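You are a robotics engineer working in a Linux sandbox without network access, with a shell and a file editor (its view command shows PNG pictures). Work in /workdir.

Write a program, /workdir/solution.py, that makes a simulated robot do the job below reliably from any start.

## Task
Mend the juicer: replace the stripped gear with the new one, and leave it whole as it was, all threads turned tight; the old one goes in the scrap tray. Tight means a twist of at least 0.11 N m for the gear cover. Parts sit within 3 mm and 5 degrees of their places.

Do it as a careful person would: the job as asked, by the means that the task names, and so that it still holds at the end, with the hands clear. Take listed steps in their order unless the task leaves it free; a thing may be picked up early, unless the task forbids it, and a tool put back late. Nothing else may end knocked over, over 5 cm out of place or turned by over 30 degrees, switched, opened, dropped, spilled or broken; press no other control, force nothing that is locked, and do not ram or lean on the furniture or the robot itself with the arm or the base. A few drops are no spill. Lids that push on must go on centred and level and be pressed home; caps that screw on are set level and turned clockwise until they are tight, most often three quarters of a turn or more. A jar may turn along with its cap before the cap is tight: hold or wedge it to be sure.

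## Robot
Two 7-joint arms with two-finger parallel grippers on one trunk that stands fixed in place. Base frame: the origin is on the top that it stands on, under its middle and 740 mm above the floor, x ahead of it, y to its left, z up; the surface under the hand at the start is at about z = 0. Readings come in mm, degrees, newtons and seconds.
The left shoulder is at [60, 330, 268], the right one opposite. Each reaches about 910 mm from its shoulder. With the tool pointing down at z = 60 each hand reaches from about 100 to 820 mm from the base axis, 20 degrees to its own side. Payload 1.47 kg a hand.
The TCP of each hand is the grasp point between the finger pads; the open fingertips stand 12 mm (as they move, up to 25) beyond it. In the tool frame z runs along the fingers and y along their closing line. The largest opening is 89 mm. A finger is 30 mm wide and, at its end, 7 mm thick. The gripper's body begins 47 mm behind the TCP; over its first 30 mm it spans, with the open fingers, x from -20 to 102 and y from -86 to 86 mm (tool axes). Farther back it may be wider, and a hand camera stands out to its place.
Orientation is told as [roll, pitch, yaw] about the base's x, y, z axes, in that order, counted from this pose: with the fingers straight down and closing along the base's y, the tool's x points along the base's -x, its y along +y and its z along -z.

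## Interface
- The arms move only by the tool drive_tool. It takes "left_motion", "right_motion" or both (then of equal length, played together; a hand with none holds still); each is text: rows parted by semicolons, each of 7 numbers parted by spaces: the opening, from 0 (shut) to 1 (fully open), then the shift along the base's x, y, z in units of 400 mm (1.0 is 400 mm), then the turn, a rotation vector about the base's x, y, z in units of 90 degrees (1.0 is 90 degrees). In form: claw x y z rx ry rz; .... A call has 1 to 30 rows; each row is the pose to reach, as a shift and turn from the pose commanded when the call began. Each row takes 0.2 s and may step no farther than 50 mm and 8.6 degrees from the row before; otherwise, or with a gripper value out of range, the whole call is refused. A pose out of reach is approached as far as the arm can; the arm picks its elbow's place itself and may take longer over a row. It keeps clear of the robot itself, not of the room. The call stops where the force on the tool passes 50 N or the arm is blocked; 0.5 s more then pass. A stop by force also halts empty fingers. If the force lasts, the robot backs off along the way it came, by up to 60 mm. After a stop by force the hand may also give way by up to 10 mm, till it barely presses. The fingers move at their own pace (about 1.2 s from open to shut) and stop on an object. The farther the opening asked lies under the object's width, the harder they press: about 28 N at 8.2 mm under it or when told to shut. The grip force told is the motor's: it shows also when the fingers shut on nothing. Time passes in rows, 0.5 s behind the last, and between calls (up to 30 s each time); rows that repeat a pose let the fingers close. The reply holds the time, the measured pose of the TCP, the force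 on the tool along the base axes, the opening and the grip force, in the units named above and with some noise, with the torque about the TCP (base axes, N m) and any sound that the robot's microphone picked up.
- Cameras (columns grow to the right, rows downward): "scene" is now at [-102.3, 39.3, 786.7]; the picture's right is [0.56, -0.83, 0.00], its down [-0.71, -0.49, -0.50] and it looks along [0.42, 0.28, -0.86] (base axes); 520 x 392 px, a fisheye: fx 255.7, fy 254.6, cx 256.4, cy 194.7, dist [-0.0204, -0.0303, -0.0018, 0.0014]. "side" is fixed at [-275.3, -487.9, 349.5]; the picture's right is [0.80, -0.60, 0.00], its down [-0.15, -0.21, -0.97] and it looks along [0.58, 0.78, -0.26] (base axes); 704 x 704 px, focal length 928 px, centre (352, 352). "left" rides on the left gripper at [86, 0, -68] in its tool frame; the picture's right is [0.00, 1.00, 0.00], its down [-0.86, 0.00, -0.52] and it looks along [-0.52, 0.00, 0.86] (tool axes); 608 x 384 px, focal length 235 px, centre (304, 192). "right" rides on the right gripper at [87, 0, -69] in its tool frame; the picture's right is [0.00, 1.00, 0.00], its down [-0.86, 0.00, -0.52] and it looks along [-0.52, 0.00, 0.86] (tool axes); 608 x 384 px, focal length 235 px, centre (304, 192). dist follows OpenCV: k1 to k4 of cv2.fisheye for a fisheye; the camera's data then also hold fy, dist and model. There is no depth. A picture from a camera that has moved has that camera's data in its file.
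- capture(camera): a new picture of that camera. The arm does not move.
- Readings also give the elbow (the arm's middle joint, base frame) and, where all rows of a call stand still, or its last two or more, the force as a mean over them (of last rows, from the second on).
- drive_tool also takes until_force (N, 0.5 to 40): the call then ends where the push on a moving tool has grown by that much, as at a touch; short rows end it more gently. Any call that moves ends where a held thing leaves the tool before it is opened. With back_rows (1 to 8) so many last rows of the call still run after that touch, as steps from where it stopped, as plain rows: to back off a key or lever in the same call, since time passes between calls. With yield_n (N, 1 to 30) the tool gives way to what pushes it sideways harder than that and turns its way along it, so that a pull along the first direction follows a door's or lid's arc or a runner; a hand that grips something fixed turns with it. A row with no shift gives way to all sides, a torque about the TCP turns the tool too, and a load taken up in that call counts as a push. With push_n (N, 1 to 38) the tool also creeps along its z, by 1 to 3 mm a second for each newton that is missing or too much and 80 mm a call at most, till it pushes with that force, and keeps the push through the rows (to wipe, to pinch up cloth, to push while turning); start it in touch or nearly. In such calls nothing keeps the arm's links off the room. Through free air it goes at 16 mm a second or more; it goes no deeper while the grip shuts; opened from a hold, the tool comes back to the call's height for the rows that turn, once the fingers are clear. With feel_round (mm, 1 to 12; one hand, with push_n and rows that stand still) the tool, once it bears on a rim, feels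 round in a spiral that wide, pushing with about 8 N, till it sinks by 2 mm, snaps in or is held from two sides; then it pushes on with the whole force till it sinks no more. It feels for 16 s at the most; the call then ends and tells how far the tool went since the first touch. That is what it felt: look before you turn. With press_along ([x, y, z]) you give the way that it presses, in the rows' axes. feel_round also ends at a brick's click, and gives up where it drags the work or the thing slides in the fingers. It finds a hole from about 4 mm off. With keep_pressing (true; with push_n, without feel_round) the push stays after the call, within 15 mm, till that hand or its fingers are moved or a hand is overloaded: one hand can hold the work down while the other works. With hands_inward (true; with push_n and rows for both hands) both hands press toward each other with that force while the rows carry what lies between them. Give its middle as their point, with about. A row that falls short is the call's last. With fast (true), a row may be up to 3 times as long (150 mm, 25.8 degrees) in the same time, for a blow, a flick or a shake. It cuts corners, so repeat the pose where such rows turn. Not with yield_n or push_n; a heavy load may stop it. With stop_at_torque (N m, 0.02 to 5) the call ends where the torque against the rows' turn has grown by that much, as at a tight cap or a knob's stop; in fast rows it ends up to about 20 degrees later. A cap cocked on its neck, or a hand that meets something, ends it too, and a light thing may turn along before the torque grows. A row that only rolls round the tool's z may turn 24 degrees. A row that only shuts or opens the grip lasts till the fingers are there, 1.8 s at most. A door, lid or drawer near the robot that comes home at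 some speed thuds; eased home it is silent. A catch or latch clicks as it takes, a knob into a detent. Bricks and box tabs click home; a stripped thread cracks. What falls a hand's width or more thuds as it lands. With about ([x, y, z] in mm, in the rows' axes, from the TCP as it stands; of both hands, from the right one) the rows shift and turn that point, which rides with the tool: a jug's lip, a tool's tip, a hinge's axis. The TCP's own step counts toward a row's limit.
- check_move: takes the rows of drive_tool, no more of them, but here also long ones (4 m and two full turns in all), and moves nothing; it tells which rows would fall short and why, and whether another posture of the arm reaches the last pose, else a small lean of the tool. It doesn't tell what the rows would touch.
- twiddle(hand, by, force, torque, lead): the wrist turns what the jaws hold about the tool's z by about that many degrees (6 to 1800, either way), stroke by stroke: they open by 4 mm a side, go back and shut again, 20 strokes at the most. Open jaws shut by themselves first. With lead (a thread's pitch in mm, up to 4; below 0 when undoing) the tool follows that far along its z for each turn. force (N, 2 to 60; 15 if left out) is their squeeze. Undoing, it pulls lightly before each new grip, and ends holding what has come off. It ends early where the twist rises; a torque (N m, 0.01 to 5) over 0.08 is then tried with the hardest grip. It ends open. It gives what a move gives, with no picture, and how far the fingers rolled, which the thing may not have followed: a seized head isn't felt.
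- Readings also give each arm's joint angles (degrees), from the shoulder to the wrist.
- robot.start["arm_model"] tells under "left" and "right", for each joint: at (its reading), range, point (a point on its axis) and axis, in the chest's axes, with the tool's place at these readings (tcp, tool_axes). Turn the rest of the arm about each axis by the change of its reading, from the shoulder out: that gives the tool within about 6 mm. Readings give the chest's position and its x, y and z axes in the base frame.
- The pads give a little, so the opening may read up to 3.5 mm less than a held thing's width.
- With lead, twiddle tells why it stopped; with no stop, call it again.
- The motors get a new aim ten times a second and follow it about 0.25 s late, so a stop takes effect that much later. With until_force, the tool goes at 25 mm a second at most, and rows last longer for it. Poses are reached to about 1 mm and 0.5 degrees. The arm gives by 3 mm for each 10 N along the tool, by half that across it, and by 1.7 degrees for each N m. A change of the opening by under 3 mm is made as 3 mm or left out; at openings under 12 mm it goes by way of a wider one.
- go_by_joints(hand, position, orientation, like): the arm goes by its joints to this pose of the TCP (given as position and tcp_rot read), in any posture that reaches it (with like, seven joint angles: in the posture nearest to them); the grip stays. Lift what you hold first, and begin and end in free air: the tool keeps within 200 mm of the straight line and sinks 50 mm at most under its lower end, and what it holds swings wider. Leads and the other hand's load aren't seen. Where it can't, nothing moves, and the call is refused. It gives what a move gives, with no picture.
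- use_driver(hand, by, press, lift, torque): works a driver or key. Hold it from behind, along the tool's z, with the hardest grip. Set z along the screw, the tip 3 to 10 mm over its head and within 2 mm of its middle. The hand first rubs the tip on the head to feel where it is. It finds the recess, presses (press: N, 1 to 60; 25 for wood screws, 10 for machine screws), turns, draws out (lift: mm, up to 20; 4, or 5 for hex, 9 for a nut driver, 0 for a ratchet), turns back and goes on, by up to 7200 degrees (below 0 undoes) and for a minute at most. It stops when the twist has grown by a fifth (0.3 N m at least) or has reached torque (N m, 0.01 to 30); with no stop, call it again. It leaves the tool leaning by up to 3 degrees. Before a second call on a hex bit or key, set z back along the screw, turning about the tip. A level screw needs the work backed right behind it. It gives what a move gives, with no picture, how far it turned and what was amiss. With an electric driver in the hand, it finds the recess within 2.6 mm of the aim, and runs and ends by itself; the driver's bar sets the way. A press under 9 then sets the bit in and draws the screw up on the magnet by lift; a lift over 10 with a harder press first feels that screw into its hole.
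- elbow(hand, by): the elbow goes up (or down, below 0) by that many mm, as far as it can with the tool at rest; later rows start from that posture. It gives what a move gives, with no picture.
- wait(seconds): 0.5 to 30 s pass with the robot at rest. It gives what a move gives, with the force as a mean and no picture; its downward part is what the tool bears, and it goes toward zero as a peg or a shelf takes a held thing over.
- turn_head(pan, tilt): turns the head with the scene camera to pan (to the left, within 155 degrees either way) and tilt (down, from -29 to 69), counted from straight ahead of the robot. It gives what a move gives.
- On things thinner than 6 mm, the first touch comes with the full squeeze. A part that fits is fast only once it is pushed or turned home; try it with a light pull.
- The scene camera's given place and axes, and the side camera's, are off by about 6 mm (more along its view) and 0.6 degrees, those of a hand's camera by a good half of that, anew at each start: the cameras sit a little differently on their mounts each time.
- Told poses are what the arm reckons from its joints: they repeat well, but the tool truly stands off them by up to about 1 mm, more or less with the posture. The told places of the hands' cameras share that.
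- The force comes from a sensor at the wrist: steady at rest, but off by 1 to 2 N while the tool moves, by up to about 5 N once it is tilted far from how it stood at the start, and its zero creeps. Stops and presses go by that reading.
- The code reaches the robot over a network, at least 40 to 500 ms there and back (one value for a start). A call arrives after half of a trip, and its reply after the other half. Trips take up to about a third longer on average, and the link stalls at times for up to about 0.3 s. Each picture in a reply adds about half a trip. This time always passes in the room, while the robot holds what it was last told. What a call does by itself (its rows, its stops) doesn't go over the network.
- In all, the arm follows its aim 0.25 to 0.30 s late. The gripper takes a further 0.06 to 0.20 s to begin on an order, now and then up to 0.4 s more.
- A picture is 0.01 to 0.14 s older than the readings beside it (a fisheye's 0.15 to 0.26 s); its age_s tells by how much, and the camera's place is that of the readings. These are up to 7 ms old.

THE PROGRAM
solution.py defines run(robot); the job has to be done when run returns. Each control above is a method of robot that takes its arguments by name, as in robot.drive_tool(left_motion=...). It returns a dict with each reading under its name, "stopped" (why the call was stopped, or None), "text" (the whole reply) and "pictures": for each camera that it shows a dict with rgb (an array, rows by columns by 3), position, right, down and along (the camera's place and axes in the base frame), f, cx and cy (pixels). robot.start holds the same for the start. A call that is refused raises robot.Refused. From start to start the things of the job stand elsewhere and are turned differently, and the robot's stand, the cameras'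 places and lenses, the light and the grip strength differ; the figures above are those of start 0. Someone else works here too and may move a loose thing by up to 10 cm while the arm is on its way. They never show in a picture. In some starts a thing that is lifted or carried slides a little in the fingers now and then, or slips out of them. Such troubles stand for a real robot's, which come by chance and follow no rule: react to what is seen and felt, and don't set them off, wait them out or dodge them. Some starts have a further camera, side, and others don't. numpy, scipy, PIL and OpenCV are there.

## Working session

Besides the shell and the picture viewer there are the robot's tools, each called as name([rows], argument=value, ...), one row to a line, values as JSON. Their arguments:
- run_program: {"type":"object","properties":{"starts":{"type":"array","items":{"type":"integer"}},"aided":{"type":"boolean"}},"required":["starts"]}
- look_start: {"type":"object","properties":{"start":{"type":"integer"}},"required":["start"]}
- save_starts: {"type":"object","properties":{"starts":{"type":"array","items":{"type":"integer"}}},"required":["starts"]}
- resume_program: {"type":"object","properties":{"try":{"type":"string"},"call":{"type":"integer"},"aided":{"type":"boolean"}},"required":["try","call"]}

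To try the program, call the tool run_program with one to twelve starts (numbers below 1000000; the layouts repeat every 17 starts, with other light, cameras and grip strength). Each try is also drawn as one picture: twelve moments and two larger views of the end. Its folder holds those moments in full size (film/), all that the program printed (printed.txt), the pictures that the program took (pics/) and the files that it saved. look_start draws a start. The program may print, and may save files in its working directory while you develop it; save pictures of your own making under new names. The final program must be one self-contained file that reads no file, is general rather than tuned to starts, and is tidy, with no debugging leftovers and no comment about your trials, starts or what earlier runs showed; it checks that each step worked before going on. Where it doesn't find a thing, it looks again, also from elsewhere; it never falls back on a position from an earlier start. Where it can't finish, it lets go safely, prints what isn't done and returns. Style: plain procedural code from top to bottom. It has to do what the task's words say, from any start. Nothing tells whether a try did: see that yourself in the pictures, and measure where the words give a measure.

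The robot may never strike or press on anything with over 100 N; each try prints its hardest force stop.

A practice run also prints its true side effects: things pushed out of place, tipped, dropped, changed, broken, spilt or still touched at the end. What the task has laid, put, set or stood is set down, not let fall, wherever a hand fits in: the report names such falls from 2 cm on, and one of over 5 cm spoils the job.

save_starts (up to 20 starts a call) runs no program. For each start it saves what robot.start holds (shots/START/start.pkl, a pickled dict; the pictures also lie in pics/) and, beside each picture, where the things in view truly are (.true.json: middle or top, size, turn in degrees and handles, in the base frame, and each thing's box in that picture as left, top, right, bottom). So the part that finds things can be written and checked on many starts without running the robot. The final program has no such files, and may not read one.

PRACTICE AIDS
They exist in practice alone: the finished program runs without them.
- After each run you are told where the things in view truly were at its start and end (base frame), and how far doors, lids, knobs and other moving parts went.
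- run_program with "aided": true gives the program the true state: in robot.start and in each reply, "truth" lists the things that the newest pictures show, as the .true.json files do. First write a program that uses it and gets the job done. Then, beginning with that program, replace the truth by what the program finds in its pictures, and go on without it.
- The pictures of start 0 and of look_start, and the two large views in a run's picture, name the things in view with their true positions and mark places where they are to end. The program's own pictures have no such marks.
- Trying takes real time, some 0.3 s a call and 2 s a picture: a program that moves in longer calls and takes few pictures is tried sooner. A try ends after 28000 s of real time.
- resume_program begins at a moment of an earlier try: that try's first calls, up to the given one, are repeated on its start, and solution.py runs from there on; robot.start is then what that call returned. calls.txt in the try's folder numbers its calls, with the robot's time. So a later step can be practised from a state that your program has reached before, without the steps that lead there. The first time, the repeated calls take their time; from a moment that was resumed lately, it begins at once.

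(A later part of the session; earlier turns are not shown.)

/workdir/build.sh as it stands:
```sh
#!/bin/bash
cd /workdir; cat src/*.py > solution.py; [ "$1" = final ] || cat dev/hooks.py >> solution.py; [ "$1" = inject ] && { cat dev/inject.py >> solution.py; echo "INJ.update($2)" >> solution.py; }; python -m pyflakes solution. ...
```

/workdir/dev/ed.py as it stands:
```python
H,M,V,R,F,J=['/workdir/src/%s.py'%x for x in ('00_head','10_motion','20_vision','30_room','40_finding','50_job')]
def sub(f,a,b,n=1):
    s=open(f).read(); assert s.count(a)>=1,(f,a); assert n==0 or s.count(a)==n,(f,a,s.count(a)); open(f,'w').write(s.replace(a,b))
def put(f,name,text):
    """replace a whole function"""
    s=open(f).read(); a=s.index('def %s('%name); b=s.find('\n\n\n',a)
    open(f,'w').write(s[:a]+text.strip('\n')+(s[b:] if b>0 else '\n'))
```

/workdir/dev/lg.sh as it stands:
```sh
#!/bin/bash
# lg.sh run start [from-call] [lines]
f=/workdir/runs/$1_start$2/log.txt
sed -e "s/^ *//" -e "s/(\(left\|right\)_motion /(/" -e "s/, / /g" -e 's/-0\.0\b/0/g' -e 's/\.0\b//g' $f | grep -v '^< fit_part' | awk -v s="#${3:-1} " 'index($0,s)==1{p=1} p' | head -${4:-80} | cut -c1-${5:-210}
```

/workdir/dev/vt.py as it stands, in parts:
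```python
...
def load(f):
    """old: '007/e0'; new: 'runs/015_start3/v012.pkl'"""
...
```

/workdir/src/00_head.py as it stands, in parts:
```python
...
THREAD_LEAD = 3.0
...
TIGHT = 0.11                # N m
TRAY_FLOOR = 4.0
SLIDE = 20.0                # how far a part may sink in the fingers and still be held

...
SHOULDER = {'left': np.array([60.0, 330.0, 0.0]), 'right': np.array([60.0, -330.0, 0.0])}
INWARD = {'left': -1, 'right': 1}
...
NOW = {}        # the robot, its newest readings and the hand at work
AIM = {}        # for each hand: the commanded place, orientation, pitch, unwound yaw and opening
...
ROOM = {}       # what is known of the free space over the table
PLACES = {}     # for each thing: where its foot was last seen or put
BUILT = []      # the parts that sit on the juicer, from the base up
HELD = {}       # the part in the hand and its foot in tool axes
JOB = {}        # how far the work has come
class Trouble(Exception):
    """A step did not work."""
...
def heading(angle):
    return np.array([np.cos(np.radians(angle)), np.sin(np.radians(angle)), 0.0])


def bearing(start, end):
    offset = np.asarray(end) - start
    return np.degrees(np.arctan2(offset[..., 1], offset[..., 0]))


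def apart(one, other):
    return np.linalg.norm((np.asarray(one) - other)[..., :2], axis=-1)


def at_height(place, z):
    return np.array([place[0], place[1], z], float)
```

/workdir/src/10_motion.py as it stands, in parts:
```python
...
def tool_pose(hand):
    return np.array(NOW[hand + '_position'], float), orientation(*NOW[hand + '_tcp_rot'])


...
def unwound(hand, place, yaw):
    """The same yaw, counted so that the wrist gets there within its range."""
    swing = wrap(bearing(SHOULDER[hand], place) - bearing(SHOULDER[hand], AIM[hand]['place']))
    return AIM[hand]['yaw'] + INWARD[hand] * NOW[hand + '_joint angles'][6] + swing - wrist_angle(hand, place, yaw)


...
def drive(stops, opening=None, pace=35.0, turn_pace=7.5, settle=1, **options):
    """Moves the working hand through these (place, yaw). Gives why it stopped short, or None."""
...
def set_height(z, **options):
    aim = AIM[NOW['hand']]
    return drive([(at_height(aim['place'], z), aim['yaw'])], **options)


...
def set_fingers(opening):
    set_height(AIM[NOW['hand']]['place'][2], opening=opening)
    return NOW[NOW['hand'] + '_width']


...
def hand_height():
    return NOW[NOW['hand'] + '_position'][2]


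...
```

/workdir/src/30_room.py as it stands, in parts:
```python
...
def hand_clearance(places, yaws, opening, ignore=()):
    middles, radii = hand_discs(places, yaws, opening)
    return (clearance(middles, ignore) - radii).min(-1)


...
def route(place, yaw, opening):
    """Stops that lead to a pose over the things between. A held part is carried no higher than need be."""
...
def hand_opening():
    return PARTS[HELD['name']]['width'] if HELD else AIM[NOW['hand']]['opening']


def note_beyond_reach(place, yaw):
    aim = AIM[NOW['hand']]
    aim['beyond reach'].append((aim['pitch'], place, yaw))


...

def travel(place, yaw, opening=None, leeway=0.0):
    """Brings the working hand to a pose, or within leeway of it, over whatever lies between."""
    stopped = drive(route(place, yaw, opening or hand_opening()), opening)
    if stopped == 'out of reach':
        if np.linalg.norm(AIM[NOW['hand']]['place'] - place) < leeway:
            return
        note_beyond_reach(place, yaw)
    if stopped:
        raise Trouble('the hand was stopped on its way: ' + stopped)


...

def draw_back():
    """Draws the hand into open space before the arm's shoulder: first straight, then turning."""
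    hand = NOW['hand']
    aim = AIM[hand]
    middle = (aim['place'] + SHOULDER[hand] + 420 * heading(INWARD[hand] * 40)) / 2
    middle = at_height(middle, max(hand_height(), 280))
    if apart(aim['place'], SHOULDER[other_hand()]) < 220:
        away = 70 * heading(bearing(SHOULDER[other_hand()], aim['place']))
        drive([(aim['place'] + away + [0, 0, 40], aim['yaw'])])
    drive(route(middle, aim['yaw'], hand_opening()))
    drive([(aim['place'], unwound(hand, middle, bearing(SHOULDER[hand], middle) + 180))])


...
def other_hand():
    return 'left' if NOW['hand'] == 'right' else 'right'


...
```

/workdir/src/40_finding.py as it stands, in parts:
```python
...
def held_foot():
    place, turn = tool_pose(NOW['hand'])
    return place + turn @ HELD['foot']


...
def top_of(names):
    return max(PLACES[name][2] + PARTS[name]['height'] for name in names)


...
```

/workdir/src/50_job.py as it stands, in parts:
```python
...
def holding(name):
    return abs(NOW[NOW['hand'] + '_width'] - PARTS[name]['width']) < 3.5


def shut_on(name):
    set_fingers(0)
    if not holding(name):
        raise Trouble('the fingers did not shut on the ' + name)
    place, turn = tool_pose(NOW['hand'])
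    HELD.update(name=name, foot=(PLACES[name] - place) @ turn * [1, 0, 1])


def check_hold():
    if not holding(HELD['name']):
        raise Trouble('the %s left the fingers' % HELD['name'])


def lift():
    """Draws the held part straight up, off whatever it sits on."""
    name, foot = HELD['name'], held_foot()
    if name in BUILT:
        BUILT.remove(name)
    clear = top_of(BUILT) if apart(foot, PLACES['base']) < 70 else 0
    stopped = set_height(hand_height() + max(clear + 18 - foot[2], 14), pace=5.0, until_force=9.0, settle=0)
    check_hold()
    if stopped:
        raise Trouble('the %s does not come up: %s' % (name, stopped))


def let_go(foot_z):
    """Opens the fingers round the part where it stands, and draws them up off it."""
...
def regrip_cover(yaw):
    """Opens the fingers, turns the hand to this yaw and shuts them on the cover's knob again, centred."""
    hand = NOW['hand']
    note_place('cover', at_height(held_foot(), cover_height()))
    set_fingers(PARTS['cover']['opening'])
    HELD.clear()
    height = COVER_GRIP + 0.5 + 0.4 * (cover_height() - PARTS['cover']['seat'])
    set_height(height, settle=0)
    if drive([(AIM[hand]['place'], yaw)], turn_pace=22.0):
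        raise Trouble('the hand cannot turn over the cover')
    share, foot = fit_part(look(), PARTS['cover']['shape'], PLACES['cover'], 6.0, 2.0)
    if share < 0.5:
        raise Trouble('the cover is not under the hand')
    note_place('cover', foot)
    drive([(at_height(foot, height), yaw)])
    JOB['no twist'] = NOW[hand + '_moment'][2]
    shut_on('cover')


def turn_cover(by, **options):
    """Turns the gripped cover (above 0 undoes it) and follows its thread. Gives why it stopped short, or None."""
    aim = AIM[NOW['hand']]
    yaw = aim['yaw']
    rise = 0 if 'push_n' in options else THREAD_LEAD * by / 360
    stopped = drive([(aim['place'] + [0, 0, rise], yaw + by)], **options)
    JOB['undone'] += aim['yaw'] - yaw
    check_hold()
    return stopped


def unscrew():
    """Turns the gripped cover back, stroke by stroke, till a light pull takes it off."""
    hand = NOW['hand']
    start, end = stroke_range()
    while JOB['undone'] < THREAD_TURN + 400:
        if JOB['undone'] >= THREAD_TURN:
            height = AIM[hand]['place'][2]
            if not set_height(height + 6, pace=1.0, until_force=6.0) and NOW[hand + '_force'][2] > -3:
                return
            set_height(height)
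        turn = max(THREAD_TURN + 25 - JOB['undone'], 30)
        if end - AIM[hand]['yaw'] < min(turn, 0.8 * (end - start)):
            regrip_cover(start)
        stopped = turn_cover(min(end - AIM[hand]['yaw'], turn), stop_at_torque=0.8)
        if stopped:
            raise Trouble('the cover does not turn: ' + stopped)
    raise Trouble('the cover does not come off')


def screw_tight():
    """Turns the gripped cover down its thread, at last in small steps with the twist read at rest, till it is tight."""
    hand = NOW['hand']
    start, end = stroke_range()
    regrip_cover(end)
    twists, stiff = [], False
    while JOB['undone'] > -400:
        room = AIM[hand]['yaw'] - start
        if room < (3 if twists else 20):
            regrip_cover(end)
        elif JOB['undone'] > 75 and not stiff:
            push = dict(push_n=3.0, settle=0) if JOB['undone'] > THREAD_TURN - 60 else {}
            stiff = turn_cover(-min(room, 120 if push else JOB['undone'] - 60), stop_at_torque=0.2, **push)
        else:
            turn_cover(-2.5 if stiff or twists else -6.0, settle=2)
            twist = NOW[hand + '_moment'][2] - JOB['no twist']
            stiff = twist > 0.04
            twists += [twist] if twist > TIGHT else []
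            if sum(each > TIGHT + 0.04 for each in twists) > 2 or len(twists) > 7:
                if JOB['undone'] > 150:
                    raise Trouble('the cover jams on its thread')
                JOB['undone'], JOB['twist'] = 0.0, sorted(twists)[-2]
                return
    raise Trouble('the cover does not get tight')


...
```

```bash
cd /workdir && cat > dev/baseyaw.py <<'EOF'
import sys,glob,pickle,numpy as np
for d in sorted(sum([glob.glob('runs/%s'%a) for a in sys.argv[1:]],[])):
    out=[];last=None
    for f in sorted(glob.glob(d+'/v*.pkl')):
        p=pickle.load(open(f,'rb')); t=[t for t in p['truth'] or [] if t['name']=='juicer base']
        if not t: continue
        now=(*t[0]['centre'][:2],t[0]['yaw'])
        if last is None or np.abs(np.subtract(now,last)).max()>1.5:
            if last is not None: out.append('%s %s %s'%(f[-8:-4],'/'.join(s.split(' [')[0][:16] for s in p['stack'])[5:48],np.subtract(now,last)))
            last=now
    if out: print(d[5:],*out,sep='\n   ')
EOF
python dev/baseyaw.py '02[789]_*'; dev/lg.sh 029 74 62 48 170 | grep -v "^H\|check_move\|capture"
```

```text
027_start52
   v035 jug base/check_part jug/examine jug [-26.  31. -15.]
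028_start65
   v033 cover base/screw_tight /regrip_cover 194 [-1.  2. -1.]
029_start73
   v033 cover base/screw_tight /regrip_cover 194 [-2. -1. -3.]
029_start74
   v033 cover base/check_part cover/examine cover [ 1. -2. -5.]
#62 t114 drive ((23) (stop_at_torque 0.80)) [309.2 -61.2 130.1] [0 0 172.5] F [-4.1 3.2 2.4] M [-0.14 0.19 -0.01] w 37.6 J7 49.4 
#63 t115.7 drive ((4) (stop_at_torque 0.80)) [309.2 -61.6 130.2] [0 0.1 -165] F [-3.5 0.9 1.1] M [-0.02 -0.05 0.01] w 37.6 J7 72 
> regrip_cover -0.08
#64 t117.3 drive ((2)) [311.4 -61.2 130.2] [0 0.1 -165] F [0 0.1 0.2] M [-0.02 -0.01 0] w 54 J7 71.7 
#65 t118.4 drive ((1)) [311.4 -61.2 130.2] [0 0.1 -165] F [-0.1 0.2 0.3] M [-0.03 -0.01 0] w 54 J7 71.7 
#66 t120.9 drive ((8)) [311.7 -61.7 129.5] [-0.2 0.1 21.3] F [0.2 0.1 0.2] M [-0.02 0.03 0] w 54 J7 -100.6 
#67 t122.1 drive ((2)) [311.3 -62 129.6] [-0.2 0.1 0] F [0 0.2 0.4] M [-0.04 -0.01 0] w 54 J7 -121.8 
#69 t123.9 drive ((2)) [311.4 -61.9 129.6] [-0.2 0.1 0.1] F [0 0.3 0.3] M [-0.04 -0.01 0] w 54 J7 -121.7 
#70 t125.7 drive ((2)) [311.2 -61.6 129.3] [0.3 0.2 0.1] F [0 0.5 0.4] M [-0.06 0.01 0] w 38.8 J7 -121.4 
#71 t131.2 drive ((23) (stop_at_torque 0.80)) [309.9 -61.1 130.6] [0.2 -0.4 172.5] F [-4.1 4.3 2.3] M [-0.17 0.18 -0.02] w 38.8 J7 48.9 
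#72 t132.8 drive ((4) (stop_at_torque 0.80)) [309.9 -61.4 130.8] [0.2 -0.1 -165.2] F [-4.6 4.2 2.3] M [-0.12 0.12 -0.02] w 38.8 J7 71.6 
> regrip_cover -0.08
#73 t134.9 drive ((2)) [312.6 -62.2 131] [-0.2 0 -165] F [0 0.2 0.3] M [-0.03 0.01 -0.01] w 54 J7 71.7 
#74 t135.9 drive ((1)) [312.4 -62.2 129.9] [-0.2 0 -165] F [0 0.2 0.3] M [-0.04 0 0] w 54 J7 71.7 
#75 t138.3 drive ((8)) [311.9 -61.8 130.3] [-0.1 0 21.1] F [0.3 0.2 -0.1] M [-0.03 0.04 -0.01] w 54 J7 -100.7 
#76 t139.6 drive ((2)) [312 -62 130.3] [-0.1 0 -0.2] F [0.1 0.3 0.3] M [-0.05 0.02 0] w 54 J7 -121.9 
#78 t141.5 drive ((2)) [311.5 -61.5 130.4] [-0.1 0 -0.1] F [0.1 0.3 0.3] M [-0.04 0.02 0] w 54 J7 -121.8 
#79 t143.5 drive ((2)) [311.4 -61.4 130] [0.2 0.1 -0.2] F [-0.1 0.9 0.5] M [-0.09 0 0] w 37.6 J7 -121.6 
#80 t148.9 drive ((23) (stop_at_torque 0.80)) [310.2 -61.3 131.6] [0 -0.1 167.8] F [-2.5 0.7 0.8] M [-0.07 0.17 0] w 37.6 J7 45.5 
#81 t150.2 drive ((2) (stop_at_torque 0.80)) [310.3 -61.4 131.6] [0 -0.1 175.2] F [-2.8 0.5 0.8] M [-0.06 0.16 0] w 37.6 J7 52.9 
#82 t152.4 drive ((7) (until_force 6.00)) [311.9 -61.1 137.6] [-0.1 0.2 175] F [0 0.3 -0.5] M [-0.04 0.01 0] w 37.6 J7 52.9 
T drive gear [314 -61 122] tilt 4 yaw 74 footz 68 moved 4
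> lift 
#83 t158.1 drive ((24) (until_force 9.00)) [311.5 -61.4 257.4] [-0.1 0.2 175] F [-0.1 0.3 -0.3] M [-0.05 -0.01 0] w 37.6 J7 52.4 
T drive gear [311 -61 122] tilt 1 yaw 74 footz 69 moved 3
> put_aside 
GAP 35 put_aside 
> set_down [319.9 115 65] 175.02 0.00
#85 t161.8 drive ((12)) [319.6 115.2 87.1] [0.2 -0.2 175] F [0.1 0.5 -0.3] M [-0.08 0.01 0] w 37.6 J7 35.7 
#86 t165 drive ((13) (until_force 3.00)) [320.8 114.4 64.8] [0.1 0.3 175.1] F [0.1 0.7 0.8] M [-0.11 -0.02 0.01] w 37.6 J7 35.8 
> let_go 0.00
#87 t166.6 drive ((2)) [320.1 114.7 64.6] [0.1 0.3 175] F [0.2 0.4 0.4] M [-0.06 0.03 0] w 54 J7 35.8 
```

```bash
cd /workdir && n=$(grep -n "^> move cover base" runs/029_start74/log.txt | cut -d: -f1); tail -n +$n runs/029_start74/log.txt | sed -e "s/^ *//" -e "s/(\(left\|right\)_motion /(/" -e "s/, / /g" | grep -v "^H\|check_move\|capture\|^[<>G]" | sed -n 8,46p | cut -c1-170; echo; n=$(grep -n "^> move cover base" runs/029_start73/log.txt | cut -d: -f1); tail -n +$n runs/029_start73/log.txt | sed -e "s/^ *//" -e "s/(\(left\|right\)_motion /(/" -e "s/, / /g" | grep -v "^H\|check_move\|^[<>G]" | sed -n 10,34p | cut -c1-170
```

```text
#180 t322.9 drive ((3)) [371.5 -61.7 269.6] [-0.1 -0.1 0.1] F [-0.2 0.9 -0.6] M [-0.13 -0.02 0.0] w 37.6 J7 -126.0 
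#182 t325.2 drive ((3)) [310.1 -60.9 268.7] [-0.1 -0.1 0.1] F [-0.2 0.8 -0.7] M [-0.13 -0.02 0.01] w 37.6 J7 -124.0 
#183 t332.0 drive ((30) (until_force 3.00)) [310.6 -60.9 195.5] [-0.1 -0.1 0.1] F [-0.1 0.9 -0.5] M [-0.14 -0.01 0.01] w 37.6 J7 -121.9 
#184 t338.4 drive ((29) (until_force 3.00)) [309.7 -61.4 130.2] [-0.1 -0.1 0.0] F [-2.6 1.4 1.1] M [-0.11 -0.02 0.0] w 37.6 J7 -117.8 
#187 t340.7 drive ((2)) [310.7 -61.1 130.2] [-0.1 -0.1 0.0] F [-0.1 0.8 0.2] M [-0.12 -0.02 0.01] w 54.0 J7 -117.9 
#188 t341.7 drive ((1)) [310.7 -61.3 131.1] [-0.1 -0.1 0.0] F [-0.1 0.8 0.2] M [-0.12 -0.02 0.0] w 54.0 J7 -118.0 
#189 t344.2 drive ((8)) [310.3 -61.6 131.1] [0.0 0.1 173.6] F [-0.3 0.9 0.7] M [-0.15 -0.04 -0.01] w 54.0 J7 53.9 
#190 t345.4 drive ((2)) [310.9 -61.4 131.2] [0.0 0.1 -165.1] F [-0.3 0.7 0.3] M [-0.11 -0.04 0.0] w 54.0 J7 75.0 
#192 t347.2 drive ((2)) [310.8 -61.5 131.3] [0.0 0.1 -165.2] F [-0.3 0.7 0.2] M [-0.11 -0.04 0.0] w 54.0 J7 74.9 
#193 t349.1 drive ((2)) [310.8 -61.3 131.0] [0.0 0.1 -165.2] F [-0.2 0.8 0.6] M [-0.09 -0.02 0.0] w 38.8 J7 75.0 
#194 t353.1 drive ((16) (stop_at_torque 0.20) (push_n 3.00)) [310.6 -61.7 130.0] [0.0 0.1 74.7] F [-0.5 1.8 3.3] M [-0.08 0.0 0.02] w 38.8 J7 -44.1 
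#195 t356.2 drive ((11) (stop_at_torque 0.20)) [310.4 -61.4 129.3] [0.0 0.1 -0.1] F [-1.0 1.5 3.1] M [-0.1 -0.03 0.03] w 38.8 J7 -117.8 
#196 t357.8 drive ((2)) [310.2 -61.2 128.4] [0.0 0.1 -0.1] F [-0.2 0.6 0.2] M [-0.09 -0.04 0.01] w 54.0 J7 -117.8 
#197 t358.9 drive ((1)) [310.4 -61.4 129.4] [0.0 0.1 -0.1] F [-0.1 0.7 0.1] M [-0.11 -0.02 0.0] w 54.0 J7 -117.8 
#198 t361.4 drive ((8)) [311.5 -61.9 129.5] [0.2 -0.2 173.5] F [0.0 0.6 0.3] M [-0.1 0.0 -0.01] w 54.0 J7 53.4 
#199 t362.6 drive ((2)) [310.2 -61.7 129.3] [0.2 -0.2 -164.9] F [-0.3 0.7 0.3] M [-0.11 -0.05 0.0] w 54.0 J7 74.9 
#201 t364.4 drive ((2)) [310.3 -61.8 130.4] [0.3 -0.2 -165.0] F [-0.3 0.7 0.2] M [-0.11 -0.04 0.0] w 54.0 J7 74.7 
#202 t366.2 drive ((2)) [310.8 -61.3 130.2] [-0.2 -0.2 -165.0] F [-0.3 0.7 0.3] M [-0.1 -0.04 0.01] w 37.6 J7 74.9 
#203 t371.6 drive ((23) (stop_at_torque 0.20)) [310.3 -61.2 128.7] [-0.2 -0.1 22.7] F [-0.2 0.9 0.4] M [-0.11 -0.01 -0.02] w 37.6 J7 -95.3 
#204 t373.3 drive ((4) (stop_at_torque 0.20)) [310.3 -61.2 128.5] [-0.2 -0.1 0.1] F [-0.3 1.2 0.2] M [-0.11 -0.03 -0.02] w 37.6 J7 -117.6 
#205 t374.6 drive ((2)) [310.7 -62.4 128.7] [-0.2 -0.1 0.1] F [-0.2 0.6 0.2] M [-0.09 -0.03 0.0] w 54.0 J7 -117.4 
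#206 t375.6 drive ((1)) [310.4 -61.2 129.6] [-0.2 -0.1 0.2] F [-0.2 0.7 0.2] M [-0.11 -0.03 0.0] w 54.0 J7 -117.7 
#207 t378.1 drive ((8)) [311.3 -61.2 129.5] [0.1 0.3 173.6] F [-0.4 0.6 0.2] M [-0.08 -0.03 0.0] w 54.0 J7 54.0 
#208 t379.3 drive ((2)) [310.5 -61.9 129.2] [0.1 0.3 -165.2] F [-0.1 0.5 0.2] M [-0.08 -0.02 0.0] w 54.0 J7 75.4 
#210 t381.0 drive ((2)) [310.5 -61.8 129.2] [0.1 0.3 -165.3] F [-0.1 0.5 0.2] M [-0.07 -0.01 0.0] w 54.0 J7 75.3 
#211 t383.1 drive ((2)) [310.6 -61.4 129.2] [-0.1 -0.1 -164.8] F [-2.5 3.2 0.2] M [-0.07 -0.02 0.02] w 38.8 J7 75.3 
#212 t386.7 drive ((14) (stop_at_torque 0.20)) [310.4 -61.3 128.3] [-0.1 -0.3 104.6] F [-0.2 3.8 0.3] M [-0.05 0.0 0.01] w 38.8 J7 -14.0 
#213 t388.1 drive ((3)) [310.4 -61.4 128.3] [-0.1 -0.3 98.8] F [-1.7 5.7 0.2] M [0.0 -0.04 0.01] w 38.8 J7 -19.8 
#214 t389.6 drive ((3)) [310.5 -61.4 128.2] [-0.1 -0.3 92.9] F [-2.1 5.7 0.3] M [-0.01 -0.08 0.03] w 38.8 J7 -25.6 
#215 t391.0 drive ((3)) [310.4 -61.3 128.1] [0.0 0.1 86.8] F [-0.9 4.5 0.1] M [0.01 -0.04 0.02] w 38.8 J7 -32.0 
#216 t392.5 drive ((3)) [310.5 -61.4 128.1] [0.0 -0.1 80.7] F [-0.7 4.2 0.3] M [-0.06 -0.04 0.01] w 38.8 J7 -37.8 
#217 t394.0 drive ((3)) [310.4 -61.5 128.0] [0.0 -0.2 74.7] F [-1.2 3.8 0.1] M [-0.05 -0.1 0.02] w 38.8 J7 -43.6 
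#218 t395.5 drive ((3)) [310.5 -61.4 128.0] [0.0 0.1 68.9] F [-1.4 4.0 0.3] M [-0.03 -0.1 0.05] w 38.8 J7 -49.6 
#219 t396.9 drive ((3)) [310.5 -61.5 128.0] [0.0 -0.1 66.6] F [-1.0 4.1 0.2] M [-0.07 -0.06 0.07] w 38.8 J7 -51.8 
#220 t398.4 drive ((3)) [310.6 -61.5 128.0] [0.1 -0.1 63.9] F [-1.2 4.6 0.3] M [-0.11 -0.17 0.08] w 38.8 J7 -54.4 
#221 t399.9 drive ((3)) [310.8 -61.6 128.0] [0.1 -0.2 61.4] F [-0.4 4.1 0.1] M [-0.07 -0.11 0.09] w 38.8 J7 -56.8 
#222 t401.3 drive ((3)) [311.0 -61.5 128.1] [0.1 0.1 58.8] F [-0.8 4.2 0.2] M [-0.04 -0.09 0.13] w 38.8 J7 -59.8 
#223 t402.8 drive ((3)) [311.0 -61.6 128.1] [0.1 0.1 56.3] F [-0.9 4.2 0.3] M [-0.09 -0.05 0.13] w 38.8 J7 -62.1 
#224 t404.3 drive ((3)) [311.2 -61.6 128.1] [0.1 0.0 54.0] F [-1.0 4.0 0.3] M [-0.08 -0.1 0.14] w 38.8 J7 -64.3 

#181 capture v030
#182 t295.3 drive ((3)) [335.0 -193.7 269.1] [0.1 0.1 -0.3] F [-0.1 0.2 -0.6] M [-0.01 -0.02 0.02] w 37.6 J7 -119.2 
#183 t302.0 drive ((30) (until_force 3.00)) [334.9 -194.3 195.8] [0.1 0.1 -0.3] F [-0.2 0.4 -0.5] M [-0.05 -0.04 0.02] w 37.6 J7 -119.0 
#184 t308.5 drive ((29) (until_force 3.00)) [336.3 -194.1 130.3] [-0.1 0.1 -0.2] F [2.3 -2.3 -1.8] M [-0.03 -0.05 0.01] w 37.6 J7 -119.7 
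#187 t310.4 drive ((2)) [335.1 -193.8 131.9] [-0.1 0.1 -0.2] F [-0.1 0.3 -0.2] M [-0.04 -0.02 0.01] w 54.0 J7 -119.6 
#188 t311.3 drive ((1)) [335.1 -193.9 131.9] [-0.1 0.1 -0.2] F [0.0 0.4 -0.1] M [-0.05 0.0 0.01] w 54.0 J7 -119.6 
#189 t313.8 drive ((8)) [335.3 -193.7 132.0] [0.1 -0.1 173.3] F [0.0 0.7 0.2] M [-0.1 0.0 0.02] w 54.0 J7 42.7 
#190 t314.9 drive ((2)) [335.5 -193.8 131.7] [0.1 -0.1 -165.0] F [0.2 0.3 0.0] M [-0.03 0.02 0.01] w 54.0 J7 63.0 
#191 capture v031
#192 t316.4 drive ((2)) [333.9 -193.7 131.7] [0.1 -0.1 -165.1] F [0.1 0.4 0.1] M [-0.05 0.01 0.02] w 54.0 J7 63.0 
#193 t318.1 drive ((2)) [334.2 -194.6 131.5] [0.0 0.0 -165.1] F [-0.5 0.7 2.5] M [0.01 -0.04 0.01] w 38.7 J7 63.2 
#194 t322.0 drive ((16) (stop_at_torque 0.20) (push_n 3.00)) [335.4 -193.1 130.7] [0.0 -0.1 74.9] F [1.3 2.8 2.9] M [-0.05 0.0 0.04] w 38.7 J7 -47.2 
#195 t324.9 drive ((11) (stop_at_torque 0.20)) [336.1 -194.3 130.0] [-0.1 -0.4 -0.1] F [3.8 -1.3 0.9] M [0.02 -0.07 0.04] w 38.7 J7 -117.2 
#196 t326.4 drive ((2)) [333.9 -193.9 129.0] [0.0 0.1 0.2] F [0.1 0.4 0.1] M [-0.06 0.01 0.02] w 54.3 J7 -117.1 
#197 t327.4 drive ((1)) [333.7 -193.8 128.9] [0.0 0.1 0.2] F [0.1 0.4 0.0] M [-0.04 0.01 0.02] w 54.3 J7 -117.1 
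#198 t329.7 drive ((8)) [334.0 -194.0 129.2] [0.0 0.0 173.5] F [0.0 0.6 -0.3] M [-0.09 -0.01 0.02] w 54.3 J7 45.3 
#199 t330.8 drive ((2)) [333.4 -193.8 129.4] [0.1 0.0 -165.2] F [-0.1 0.4 0.1] M [-0.05 -0.02 0.03] w 54.3 J7 65.4 
#200 capture v032
#201 t332.4 drive ((2)) [333.6 -193.9 130.4] [0.1 0.0 -165.2] F [0.0 0.4 0.0] M [-0.05 -0.01 0.01] w 54.3 J7 65.4 
#202 t334.1 drive ((2)) [333.9 -194.5 130.5] [0.2 0.0 -165.2] F [0.8 -2.0 0.1] M [-0.08 -0.04 0.02] w 37.6 J7 65.4 
#203 t339.4 drive ((23) (stop_at_torque 0.20)) [336.4 -193.8 128.9] [-0.1 -0.1 22.2] F [3.7 1.0 0.0] M [-0.08 -0.04 0.04] w 37.6 J7 -96.3 
#204 t340.9 drive ((4) (stop_at_torque 0.20)) [334.2 -195.4 128.9] [-0.3 -0.1 -0.4] F [3.1 -2.9 0.0] M [0.0 -0.01 0.0] w 37.6 J7 -117.1 
T juicer base [333.0 -195.0 40.0] tilt 0 yaw 74.0 footz 0.0 moved 2
T new gear [342.0 -163.0 72.0] tilt 0 yaw -5.0 footz 62.0 moved 2
T drive gear [333.0 -195.0 122.0] tilt 0 yaw 75.0 footz 70.0 moved 2
```

```bash
cd /workdir && cat > /tmp/p6.py <<'EOF'
exec(open('/workdir/dev/ed.py').read())
sub(H, "TRAY_FLOOR = 4.0\n", "GIVE = 0.25                 # mm by which the hand yields to each newton that pushes it sideways\nTRAY_FLOOR = 4.0\n")
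put(J, 'turn_cover', '''
def twist_felt():
    return NOW[NOW['hand'] + '_moment'][2] - HELD['no twist']


def turn_cover(by, **options):
    """Turns the gripped cover (above 0 undoes it) and follows its thread. Gives why it stopped short, or None.

    The hand yields to sideways loads, which would make the juicer creep over the table.
    """
    hand, count = NOW['hand'], int(np.ceil(abs(by) / 45))
    rise = 0 if 'push_n' in options else THREAD_LEAD * by / count / 360
    for _ in range(count):
        yaw, load = AIM[hand]['yaw'], np.clip(NOW[hand + '_force'] - HELD['no load'], -5, 5)
        stopped = drive([(AIM[hand]['place'] + at_height(GIVE * load, rise), yaw + by / count)], **options)
        JOB['undone'] += AIM[hand]['yaw'] - yaw
        check_hold()
        if stopped or by < 0 and twist_felt() > 0.08:
            return stopped or 'the twist has grown'
    return None
''')
sub(J, "    JOB['no twist'] = NOW[hand + '_moment'][2]\n", "")
sub(J, "twist = NOW[hand + '_moment'][2] - JOB['no twist']", "twist = twist_felt()")
put(J, 'shut_on', '''
def shut_on(name):
    hand = NOW['hand']
    unloaded = {'no load': np.array(NOW[hand + '_force']), 'no twist': NOW[hand + '_moment'][2]}
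    set_fingers(0)
    if not holding(name):
        raise Trouble('the fingers did not shut on the ' + name)
    place, turn = tool_pose(hand)
    HELD.update(unloaded, name=name, foot=(PLACES[name] - place) @ turn * [1, 0, 1])
''')
put(J, 'lift', '''
def lift():
    """Draws the held part straight up, off whatever it sits on."""
    name, foot = HELD['name'], held_foot()
    if name in BUILT:
        BUILT.remove(name)
    clear = top_of(BUILT) if apart(foot, PLACES['base']) < 70 else 0
    if foot[2] < clear + 10:
        stopped = set_height(hand_height() + clear + 18 - foot[2], pace=5.0, until_force=9.0, settle=0)
        check_hold()
        if stopped and held_foot()[2] < clear + 10:
            raise Trouble('the %s does not come up: %s' % (name, stopped))
''')
sub(J, '''            if not set_height(height + 6, pace=1.0, until_force=6.0) and NOW[hand + '_force'][2] > -3:
                return
''', '''            if not set_height(height + 6, pace=1.0, until_force=6.0) and NOW[hand + '_force'][2] > -3:
                set_height(height + 18, pace=4.0, until_force=6.0)
                drive([(AIM[hand]['place'], unwound(hand, AIM[hand]['place'], ROOM['yaws']['base']))], turn_pace=15.0)
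                return
''')
sub(R, '''def travel(place''', '''def back_off():
    """Moves a hand that is near the other arm's shoulder straight away from it, if that way is free."""
    aim, shoulder = AIM[NOW['hand']], SHOULDER[other_hand()]
    for rise in (0, 40):
        way = np.linspace(aim['place'], aim['place'] + at_height(70 * heading(bearing(shoulder, aim['place'])), rise), 8)
        gaps = hand_clearance(way + [0, 0, SLIDE if HELD else 0], np.array(aim['yaw']), hand_opening())
        if apart(aim['place'], shoulder) < 240 and gaps.min() > min(gaps[0], 0) - 2:
            drive([(way[-1], aim['yaw'])])
            return


def travel(place''')
sub(R, '''        note_beyond_reach(place, yaw)
    if stopped:''', '''        note_beyond_reach(place, yaw)
        back_off()
    if stopped:''')
put(R, 'draw_back', '''
def draw_back():
    """Draws the hand into open space before the arm's shoulder: first straight, then turning."""
    hand = NOW['hand']
    aim = AIM[hand]
    middle = (aim['place'] + SHOULDER[hand] + 420 * heading(INWARD[hand] * 40)) / 2
    middle = at_height(middle, max(hand_height(), 280))
    back_off()
    drive(route(middle, aim['yaw'], hand_opening()))
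    drive([(aim['place'], unwound(hand, middle, bearing(SHOULDER[hand], middle) + 180))])
''')
EOF
python /tmp/p6.py && ./build.sh
```

```text
1649 solution.py
```

run_program(starts=[76,73,74,83,85,86,88,89,90,91,92,93], aided=true)

```text
start 76: the program ran to its end; ended at 550 s after 379 calls; force stops 0; side effects: none; picture: runs/030_start76/film.png
truly, at the start (base frame, mm): juicer base middle [244.0, 287.0, 40.0], turned -67.0 degrees; new gear middle [261.0, 21.0, 10.0], turned 69.0 degrees; juice jug middle [248.0, 277.0, 115.0], turned -67.0 degrees; strainer middle [244.0, 287.0, 147.0], turned -67.0 degrees; juicing cone middle [244.0, 287.0, 165.0], turned -67.0 degrees; gear cover middle [244.0, 287.0, 87.0], turned -67.0 degrees; press scrap top [157.0, 24.0, 4.0], turned -80.0 degrees; juicer leaflet middle [543.0, 430.0, 133.0], turned -105.0 degrees; scrap tray middle [157.0, 24.0, 13.0], turned -80.0 degrees
truly, at the end (base frame, mm): juicer base middle [243.0, 287.0, 40.0], turned -67.0 degrees; new gear middle [257.0, 256.0, 72.0], turned 146.0 degrees; drive gear middle [243.0, 287.0, 122.0], turned -97.0 degrees; juice jug middle [475.0, 89.0, 26.0], turned -68.0 degrees; strainer middle [471.0, 99.0, 58.0], turned -68.0 degrees; juicing cone middle [366.0, 160.0, 26.0], turned -60.0 degrees; gear cover middle [210.0, 131.0, 25.0], turned -56.0 degrees; stripped gear middle [163.0, 27.0, 14.0], turned -66.0 degrees; press scrap top [157.0, 23.0, 4.0], turned -80.0 degrees; scrap tray middle [157.0, 23.0, 13.0], turned -80.0 degrees; ring gear middle [220.0, -200.0, 29.0], turned -90.0 degrees
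#145 !! move new gear base/grip new gear the fingers did not come down round the new gear
#201 !! move cover base/bring_to_seat/look_at_seat 195.10 270.10 the hand was stopped on its way: stopped in row 20 (right ha
#208 !! recover cover/check_part cover/examine cover the hand cannot get there
#228 !! move cover base/grip cover/examine cover the cover is not where it was
#234 !! recover cover/check_part cover/examine cover the hand cannot get there
#243 !! recover cover/check_part cover/examine cover the hand cannot get there
#278 !! move cover base/grip cover/examine cover the hand cannot get there
#289 !! recover cover/check_part cover/examine cover the hand cannot get there
#313 !! recover cover/check_part cover/examine cover the cover is not where it was
Stopped because the fingers did not shut on the cover.
Not done: not fitted or not tight: cover, jug, cone.
end 379 calls 82 pics 944 s real; cpu 30

start 73: the program ran to its end; ended at 458 s after 276 calls; force stops 0; side effects: none; picture: runs/030_start73/film.png
truly, at the start (base frame, mm): juicer base middle [335.0, -194.0, 40.0], turned 77.0 degrees; new gear middle [284.0, -51.0, 10.0], turned 12.0 degrees; juice jug middle [338.0, -184.0, 115.0], turned 77.0 degrees; strainer middle [335.0, -194.0, 147.0], turned 77.0 degrees; juicing cone middle [335.0, -194.0, 165.0], turned 77.0 degrees; gear cover middle [335.0, -194.0, 87.0], turned 77.0 degrees; press scrap top [148.0, -77.0, 4.0], turned -136.0 degrees; juicer leaflet middle [246.0, -584.0, 133.0], turned 124.0 degrees; scrap tray middle [148.0, -77.0, 13.0], turned -136.0 degrees
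truly, at the end (base frame, mm): juicer base middle [334.0, -195.0, 40.0], turned 75.0 degrees; new gear middle [343.0, -162.0, 72.0], turned -4.0 degrees; juice jug middle [336.0, -185.0, 115.0], turned 73.0 degrees; strainer middle [333.0, -195.0, 147.0], turned 73.0 degrees; juicing cone middle [334.0, -195.0, 165.0], turned 1.0 degrees; gear cover middle [334.0, -195.0, 87.0], turned -71.0 degrees; stripped gear middle [149.0, -76.0, 14.0], turned 91.0 degrees; press scrap top [148.0, -77.0, 4.0], turned -136.0 degrees; scrap tray middle [148.0, -77.0, 13.0], turned -136.0 degrees; juicer leaflet middle [243.0, -585.0, 133.0], turned 125.0 degrees
Done. The gear cover took a twist of 0.16 N m.
end 276 calls 39 pics 886 s real; cpu 15

start 74: the program ran to its end; ended at 497 s after 282 calls; force stops 0; side effects: none; picture: runs/030_start74/film.png
truly, at the start (base frame, mm): juicer base middle [310.0, -61.0, 40.0], turned 74.0 degrees; new gear middle [332.0, -243.0, 10.0], turned 148.0 degrees; juice jug middle [313.0, -51.0, 115.0], turned 74.0 degrees; strainer middle [310.0, -61.0, 147.0], turned 74.0 degrees; juicing cone middle [310.0, -61.0, 165.0], turned 74.0 degrees; gear cover middle [310.0, -61.0, 87.0], turned 74.0 degrees; press scrap top [165.0, 46.0, 4.0], turned -142.0 degrees
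truly, at the end (base frame, mm): juicer base middle [310.0, -61.0, 40.0], turned 74.0 degrees; juice jug middle [314.0, -51.0, 115.0], turned 74.0 degrees; strainer middle [311.0, -62.0, 147.0], turned 74.0 degrees; juicing cone middle [311.0, -61.0, 165.0], turned 74.0 degrees; gear cover middle [310.0, -61.0, 87.0], turned -71.0 degrees; stripped gear middle [163.0, 41.0, 13.0], turned 179.0 degrees; press scrap top [165.0, 46.0, 4.0], turned -142.0 degrees; scrap tray middle [165.0, 46.0, 13.0], turned -142.0 degrees; ring gear middle [-14.0, 127.0, 29.0], turned 135.0 degrees
Done. The gear cover took a twist of 0.18 N m.
end 282 calls 39 pics 1005 s real; cpu 15

start 83: the program ran to its end; ended at 506 s after 309 calls; force stops 0; side effects: none; picture: runs/030_start83/film.png
truly, at the start (base frame, mm): juicer base middle [193.0, 58.0, 40.0], turned -52.0 degrees; new gear middle [109.0, -83.0, 10.0], turned -84.0 degrees; juice jug middle [199.0, 49.0, 115.0], turned -52.0 degrees; strainer middle [193.0, 58.0, 147.0], turned -52.0 degrees; juicing cone middle [193.0, 58.0, 165.0], turned -52.0 degrees; gear cover middle [193.0, 58.0, 87.0], turned -52.0 degrees; press scrap top [192.0, -216.0, 4.0], turned 104.0 degrees; juicer leaflet middle [573.0, 262.0, 133.0], turned -88.0 degrees; scrap tray middle [192.0, -216.0, 13.0], turned 104.0 degrees; ring gear middle [220.0, -400.0, 29.0], turned -90.0 degrees
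truly, at the end (base frame, mm): juicer base middle [193.0, 58.0, 40.0], turned -52.0 degrees; new gear middle [214.0, 31.0, 72.0], turned 136.0 degrees; drive gear middle [193.0, 58.0, 122.0], turned -7.0 degrees; juice jug middle [200.0, 49.0, 115.0], turned -53.0 degrees; strainer middle [193.0, 57.0, 147.0], turned -53.0 degrees; juicing cone middle [193.0, 58.0, 165.0], turned -37.0 degrees; gear cover middle [193.0, 58.0, 87.0], turned 8.0 degrees; stripped gear middle [190.0, -213.0, 14.0], turned 158.0 degrees; press scrap top [192.0, -216.0, 4.0], turned 104.0 degrees; scrap tray middle [192.0, -216.0, 13.0], turned 104.0 degrees
Done. The gear cover took a twist of 0.17 N m.
end 309 calls 47 pics 958 s real; cpu 17

start 85: the program ran to its end; ended at 477 s after 293 calls; force stops 0; side effects: none; picture: runs/030_start85/film.png
truly, at the start (base frame, mm): juicer base middle [311.0, 192.0, 40.0], turned -115.0 degrees; new gear middle [165.0, 159.0, 10.0], turned -47.0 degrees; juice jug middle [306.0, 182.0, 115.0], turned -115.0 degrees; strainer middle [311.0, 192.0, 147.0], turned -115.0 degrees; juicing cone middle [311.0, 192.0, 165.0], turned -115.0 degrees; gear cover middle [311.0, 192.0, 87.0], turned -115.0 degrees; press scrap top [185.0, -50.0, 4.0], turned -90.0 degrees; juicer leaflet middle [464.0, 534.0, 133.0], turned -85.0 degrees; scrap tray middle [185.0, -50.0, 13.0], turned -90.0 degrees; ring gear middle [220.0, -200.0, 29.0], turned -90.0 degrees; planet carrier middle [265.0, -260.0, 23.0], turned -90.0 degrees
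truly, at the end (base frame, mm): juicer base middle [311.0, 192.0, 40.0], turned -115.0 degrees; new gear middle [296.0, 161.0, 72.0], turned 58.0 degrees; juice jug middle [306.0, 181.0, 115.0], turned -115.0 degrees; strainer middle [312.0, 191.0, 147.0], turned -114.0 degrees; juicing cone middle [310.0, 192.0, 165.0], turned -118.0 degrees; gear cover middle [311.0, 192.0, 87.0], turned -74.0 degrees; stripped gear middle [190.0, -48.0, 14.0], turned 170.0 degrees; press scrap top [185.0, -50.0, 4.0], turned -90.0 degrees; scrap tray middle [185.0, -50.0, 13.0], turned -90.0 degrees; juicer leaflet middle [464.0, 534.0, 133.0], turned -85.0 degrees
Done. The gear cover took a twist of 0.18 N m.
end 293 calls 43 pics 947 s real; cpu 17

start 86: the program ran to its end; ended at 455 s after 304 calls; force stops 0; side effects: none; picture: runs/030_start86/film.png
truly, at the start (base frame, mm): juicer base middle [284.0, 181.0, 40.0], turned -60.0 degrees; new gear middle [43.0, 108.0, 10.0], turned 102.0 degrees; juice jug middle [289.0, 171.0, 115.0], turned -60.0 degrees; strainer middle [284.0, 181.0, 147.0], turned -60.0 degrees; juicing cone middle [284.0, 181.0, 165.0], turned -60.0 degrees; gear cover middle [284.0, 181.0, 87.0], turned -60.0 degrees; press scrap top [185.0, -50.0, 4.0], turned -90.0 degrees; juicer leaflet middle [546.0, 422.0, 133.0], turned -90.0 degrees; scrap tray middle [185.0, -50.0, 13.0], turned -90.0 degrees
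truly, at the end (base frame, mm): juicer base middle [284.0, 180.0, 40.0], turned -60.0 degrees; new gear middle [301.0, 151.0, 72.0], turned 52.0 degrees; juice jug middle [290.0, 171.0, 115.0], turned -60.0 degrees; strainer middle [284.0, 181.0, 147.0], turned -60.0 degrees; juicing cone middle [284.0, 181.0, 165.0], turned -60.0 degrees; gear cover middle [284.0, 180.0, 87.0], turned -13.0 degrees; stripped gear middle [183.0, -48.0, 14.0], turned -60.0 degrees; press scrap top [185.0, -50.0, 4.0], turned -90.0 degrees; scrap tray middle [185.0, -50.0, 13.0], turned -90.0 degrees; juicer leaflet middle [546.0, 422.0, 133.0], turned -90.0 degrees
#151 !! move new gear base/grip new gear the fingers did not come down round the new gear
Done. The gear cover took a twist of 0.17 N m.
end 304 calls 45 pics 869 s real; cpu 16

start 88: the program ran to its end; ended at 498 s after 287 calls; force stops 0; side effects: none; picture: runs/030_start88/film.png
truly, at the start (base frame, mm): juicer base middle [241.0, 227.0, 40.0], turned -93.0 degrees; new gear middle [142.0, 119.0, 10.0], turned -168.0 degrees; juice jug middle [240.0, 216.0, 115.0], turned -93.0 degrees; strainer middle [241.0, 227.0, 147.0], turned -93.0 degrees; juicing cone middle [241.0, 227.0, 165.0], turned -93.0 degrees; gear cover middle [241.0, 227.0, 87.0], turned -93.0 degrees; press scrap top [185.0, -50.0, 4.0], turned -90.0 degrees; juicer leaflet middle [483.0, 534.0, 133.0], turned -87.0 degrees; scrap tray middle [185.0, -50.0, 13.0], turned -90.0 degrees
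truly, at the end (base frame, mm): juicer base middle [241.0, 227.0, 40.0], turned -93.0 degrees; new gear middle [239.0, 193.0, 72.0], turned 147.0 degrees; juice jug middle [241.0, 216.0, 115.0], turned -94.0 degrees; strainer middle [241.0, 227.0, 147.0], turned -94.0 degrees; juicing cone middle [242.0, 227.0, 165.0], turned -90.0 degrees; gear cover middle [241.0, 227.0, 87.0], turned -108.0 degrees; stripped gear middle [190.0, -49.0, 14.0], turned -91.0 degrees; press scrap top [185.0, -50.0, 4.0], turned -90.0 degrees; scrap tray middle [185.0, -50.0, 13.0], turned -90.0 degrees; juicer leaflet middle [483.0, 534.0, 133.0], turned -87.0 degrees
#32 !! move cone table/put_aside/set_down the hand was stopped on its way: stopped in row 11 (right ha
Done. The gear cover took a twist of 0.18 N m.
end 287 calls 42 pics 952 s real; cpu 17

start 89: the program ran to its end; ended at 432 s after 284 calls; force stops 0; side effects: none; picture: runs/030_start89/film.png
truly, at the start (base frame, mm): juicer base middle [311.0, 186.0, 40.0], turned -97.0 degrees; new gear middle [144.0, 164.0, 10.0], turned -107.0 degrees; juice jug middle [310.0, 176.0, 115.0], turned -97.0 degrees; strainer middle [311.0, 186.0, 147.0], turned -97.0 degrees; juicing cone middle [311.0, 186.0, 165.0], turned -97.0 degrees; gear cover middle [311.0, 186.0, 87.0], turned -97.0 degrees; press scrap top [185.0, -50.0, 4.0], turned -90.0 degrees; juicer leaflet middle [422.0, 544.0, 133.0], turned -85.0 degrees; scrap tray middle [185.0, -50.0, 13.0], turned -90.0 degrees; ring gear middle [220.0, -200.0, 29.0], turned -90.0 degrees
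truly, at the end (base frame, mm): juicer base middle [311.0, 186.0, 40.0], turned -97.0 degrees; new gear middle [307.0, 153.0, 72.0], turned 14.0 degrees; juice jug middle [310.0, 175.0, 115.0], turned -98.0 degrees; strainer middle [311.0, 186.0, 147.0], turned -98.0 degrees; juicing cone middle [311.0, 186.0, 165.0], turned -97.0 degrees; gear cover middle [311.0, 186.0, 87.0], turned -40.0 degrees; stripped gear middle [190.0, -48.0, 13.0], turned -157.0 degrees; press scrap top [185.0, -50.0, 4.0], turned -90.0 degrees; scrap tray middle [185.0, -50.0, 13.0], turned -90.0 degrees; juicer leaflet middle [422.0, 544.0, 133.0], turned -85.0 degrees
Done. The gear cover took a twist of 0.18 N m.
end 284 calls 41 pics 875 s real; cpu 15

start 90: the program ran to its end; ended at 491 s after 288 calls; force stops 0; side effects: none; picture: runs/030_start90/film.png
truly, at the start (base frame, mm): juicer base middle [335.0, -194.0, 40.0], turned 77.0 degrees; new gear middle [284.0, -51.0, 10.0], turned 12.0 degrees; juice jug middle [338.0, -184.0, 115.0], turned 77.0 degrees; strainer middle [335.0, -194.0, 147.0], turned 77.0 degrees; juicing cone middle [335.0, -194.0, 165.0], turned 77.0 degrees; gear cover middle [335.0, -194.0, 87.0], turned 77.0 degrees; press scrap top [148.0, -77.0, 4.0], turned -136.0 degrees; juicer leaflet middle [246.0, -584.0, 133.0], turned 124.0 degrees; scrap tray middle [148.0, -77.0, 13.0], turned -136.0 degrees
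truly, at the end (base frame, mm): juicer base middle [335.0, -194.0, 40.0], turned 77.0 degrees; new gear middle [343.0, -161.0, 72.0], turned 12.0 degrees; juice jug middle [339.0, -184.0, 115.0], turned 77.0 degrees; strainer middle [336.0, -195.0, 147.0], turned 77.0 degrees; juicing cone middle [335.0, -194.0, 165.0], turned 87.0 degrees; gear cover middle [335.0, -194.0, 87.0], turned -71.0 degrees; stripped gear middle [148.0, -82.0, 14.0], turned 75.0 degrees; press scrap top [148.0, -77.0, 4.0], turned -136.0 degrees; scrap tray middle [148.0, -77.0, 13.0], turned -136.0 degrees; juicer leaflet middle [239.0, -587.0, 133.0], turned 126.0 degrees
#95 !! move cover table/put_aside/set_down the hand was stopped on its way: stopped in row 15 (left han
Done. The gear cover took a twist of 0.17 N m.
end 288 calls 41 pics 953 s real; cpu 16

start 91: the program ran to its end; ended at 447 s after 278 calls; force stops 0; side effects: none; picture: runs/030_start91/film.png
truly, at the start (base frame, mm): juicer base middle [310.0, -61.0, 40.0], turned 74.0 degrees; new gear middle [332.0, -243.0, 10.0], turned 148.0 degrees; juice jug middle [313.0, -51.0, 115.0], turned 74.0 degrees; strainer middle [310.0, -61.0, 147.0], turned 74.0 degrees; juicing cone middle [310.0, -61.0, 165.0], turned 74.0 degrees; gear cover middle [310.0, -61.0, 87.0], turned 74.0 degrees; press scrap top [165.0, 46.0, 4.0], turned -142.0 degrees; scrap tray middle [165.0, 46.0, 13.0], turned -142.0 degrees
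truly, at the end (base frame, mm): juicer base middle [309.0, -62.0, 40.0], turned 72.0 degrees; new gear middle [320.0, -30.0, 72.0], turned 161.0 degrees; juice jug middle [312.0, -52.0, 115.0], turned 74.0 degrees; strainer middle [309.0, -63.0, 147.0], turned 74.0 degrees; juicing cone middle [309.0, -62.0, 165.0], turned 75.0 degrees; gear cover middle [309.0, -62.0, 87.0], turned -76.0 degrees; stripped gear middle [163.0, 41.0, 13.0], turned 74.0 degrees; press scrap top [165.0, 46.0, 4.0], turned -142.0 degrees; scrap tray middle [165.0, 46.0, 13.0], turned -142.0 degrees; ring gear middle [-14.0, 127.0, 29.0], turned 135.0 degrees
Done. The gear cover took a twist of 0.18 N m.
end 278 calls 39 pics 915 s real; cpu 15

start 92: the program ran to its end; ended at 445 s after 288 calls; force stops 0; side effects: none; picture: runs/030_start92/film.png
truly, at the start (base frame, mm): juicer base middle [277.0, 204.0, 40.0], turned -111.0 degrees; new gear middle [104.0, -53.0, 10.0], turned -28.0 degrees; juice jug middle [273.0, 194.0, 115.0], turned -111.0 degrees; strainer middle [277.0, 204.0, 147.0], turned -111.0 degrees; juicing cone middle [277.0, 204.0, 165.0], turned -111.0 degrees; gear cover middle [277.0, 204.0, 87.0], turned -111.0 degrees; press scrap top [235.0, -200.0, 4.0], turned -90.0 degrees; juicer leaflet middle [528.0, 364.0, 133.0], turned -76.0 degrees; scrap tray middle [235.0, -200.0, 13.0], turned -90.0 degrees
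truly, at the end (base frame, mm): juicer base middle [277.0, 204.0, 40.0], turned -111.0 degrees; new gear middle [264.0, 172.0, 72.0], turned -44.0 degrees; juice jug middle [273.0, 194.0, 115.0], turned -111.0 degrees; strainer middle [277.0, 204.0, 147.0], turned -111.0 degrees; juicing cone middle [277.0, 204.0, 165.0], turned -110.0 degrees; gear cover middle [277.0, 204.0, 87.0], turned -71.0 degrees; stripped gear middle [238.0, -199.0, 14.0], turned -111.0 degrees; press scrap top [235.0, -200.0, 4.0], turned -90.0 degrees; juicer leaflet middle [528.0, 364.0, 133.0], turned -76.0 degrees
Done. The gear cover took a twist of 0.16 N m.
end 288 calls 40 pics 861 s real; cpu 17

start 93: the program ran to its end; ended at 522 s after 287 calls; force stops 0; side effects: none; picture: runs/030_start93/film.png
truly, at the start (base frame, mm): juicer base middle [244.0, 287.0, 40.0], turned -67.0 degrees; new gear middle [261.0, 21.0, 10.0], turned 69.0 degrees; juice jug middle [248.0, 277.0, 115.0], turned -67.0 degrees; strainer middle [244.0, 287.0, 147.0], turned -67.0 degrees; juicing cone middle [244.0, 287.0, 165.0], turned -67.0 degrees; gear cover middle [244.0, 287.0, 87.0], turned -67.0 degrees; press scrap top [157.0, 24.0, 4.0], turned -81.0 degrees; juicer leaflet middle [543.0, 430.0, 133.0], turned -105.0 degrees
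truly, at the end (base frame, mm): juicer base middle [239.0, 289.0, 40.0], turned -62.0 degrees; new gear middle [255.0, 259.0, 72.0], turned 84.0 degrees; juice jug middle [243.0, 279.0, 115.0], turned -62.0 degrees; strainer middle [238.0, 289.0, 147.0], turned -62.0 degrees; juicing cone middle [239.0, 290.0, 165.0], turned -61.0 degrees; gear cover middle [239.0, 289.0, 87.0], turned 149.0 degrees; stripped gear middle [163.0, 27.0, 14.0], turned -60.0 degrees; press scrap top [157.0, 24.0, 4.0], turned -81.0 degrees; juicer leaflet middle [543.0, 430.0, 133.0], turned -105.0 degrees; scrap tray middle [157.0, 24.0, 13.0], turned -81.0 degrees
Done. The gear cover took a twist of 0.18 N m.
end 287 calls 44 pics 996 s real; cpu 18
```

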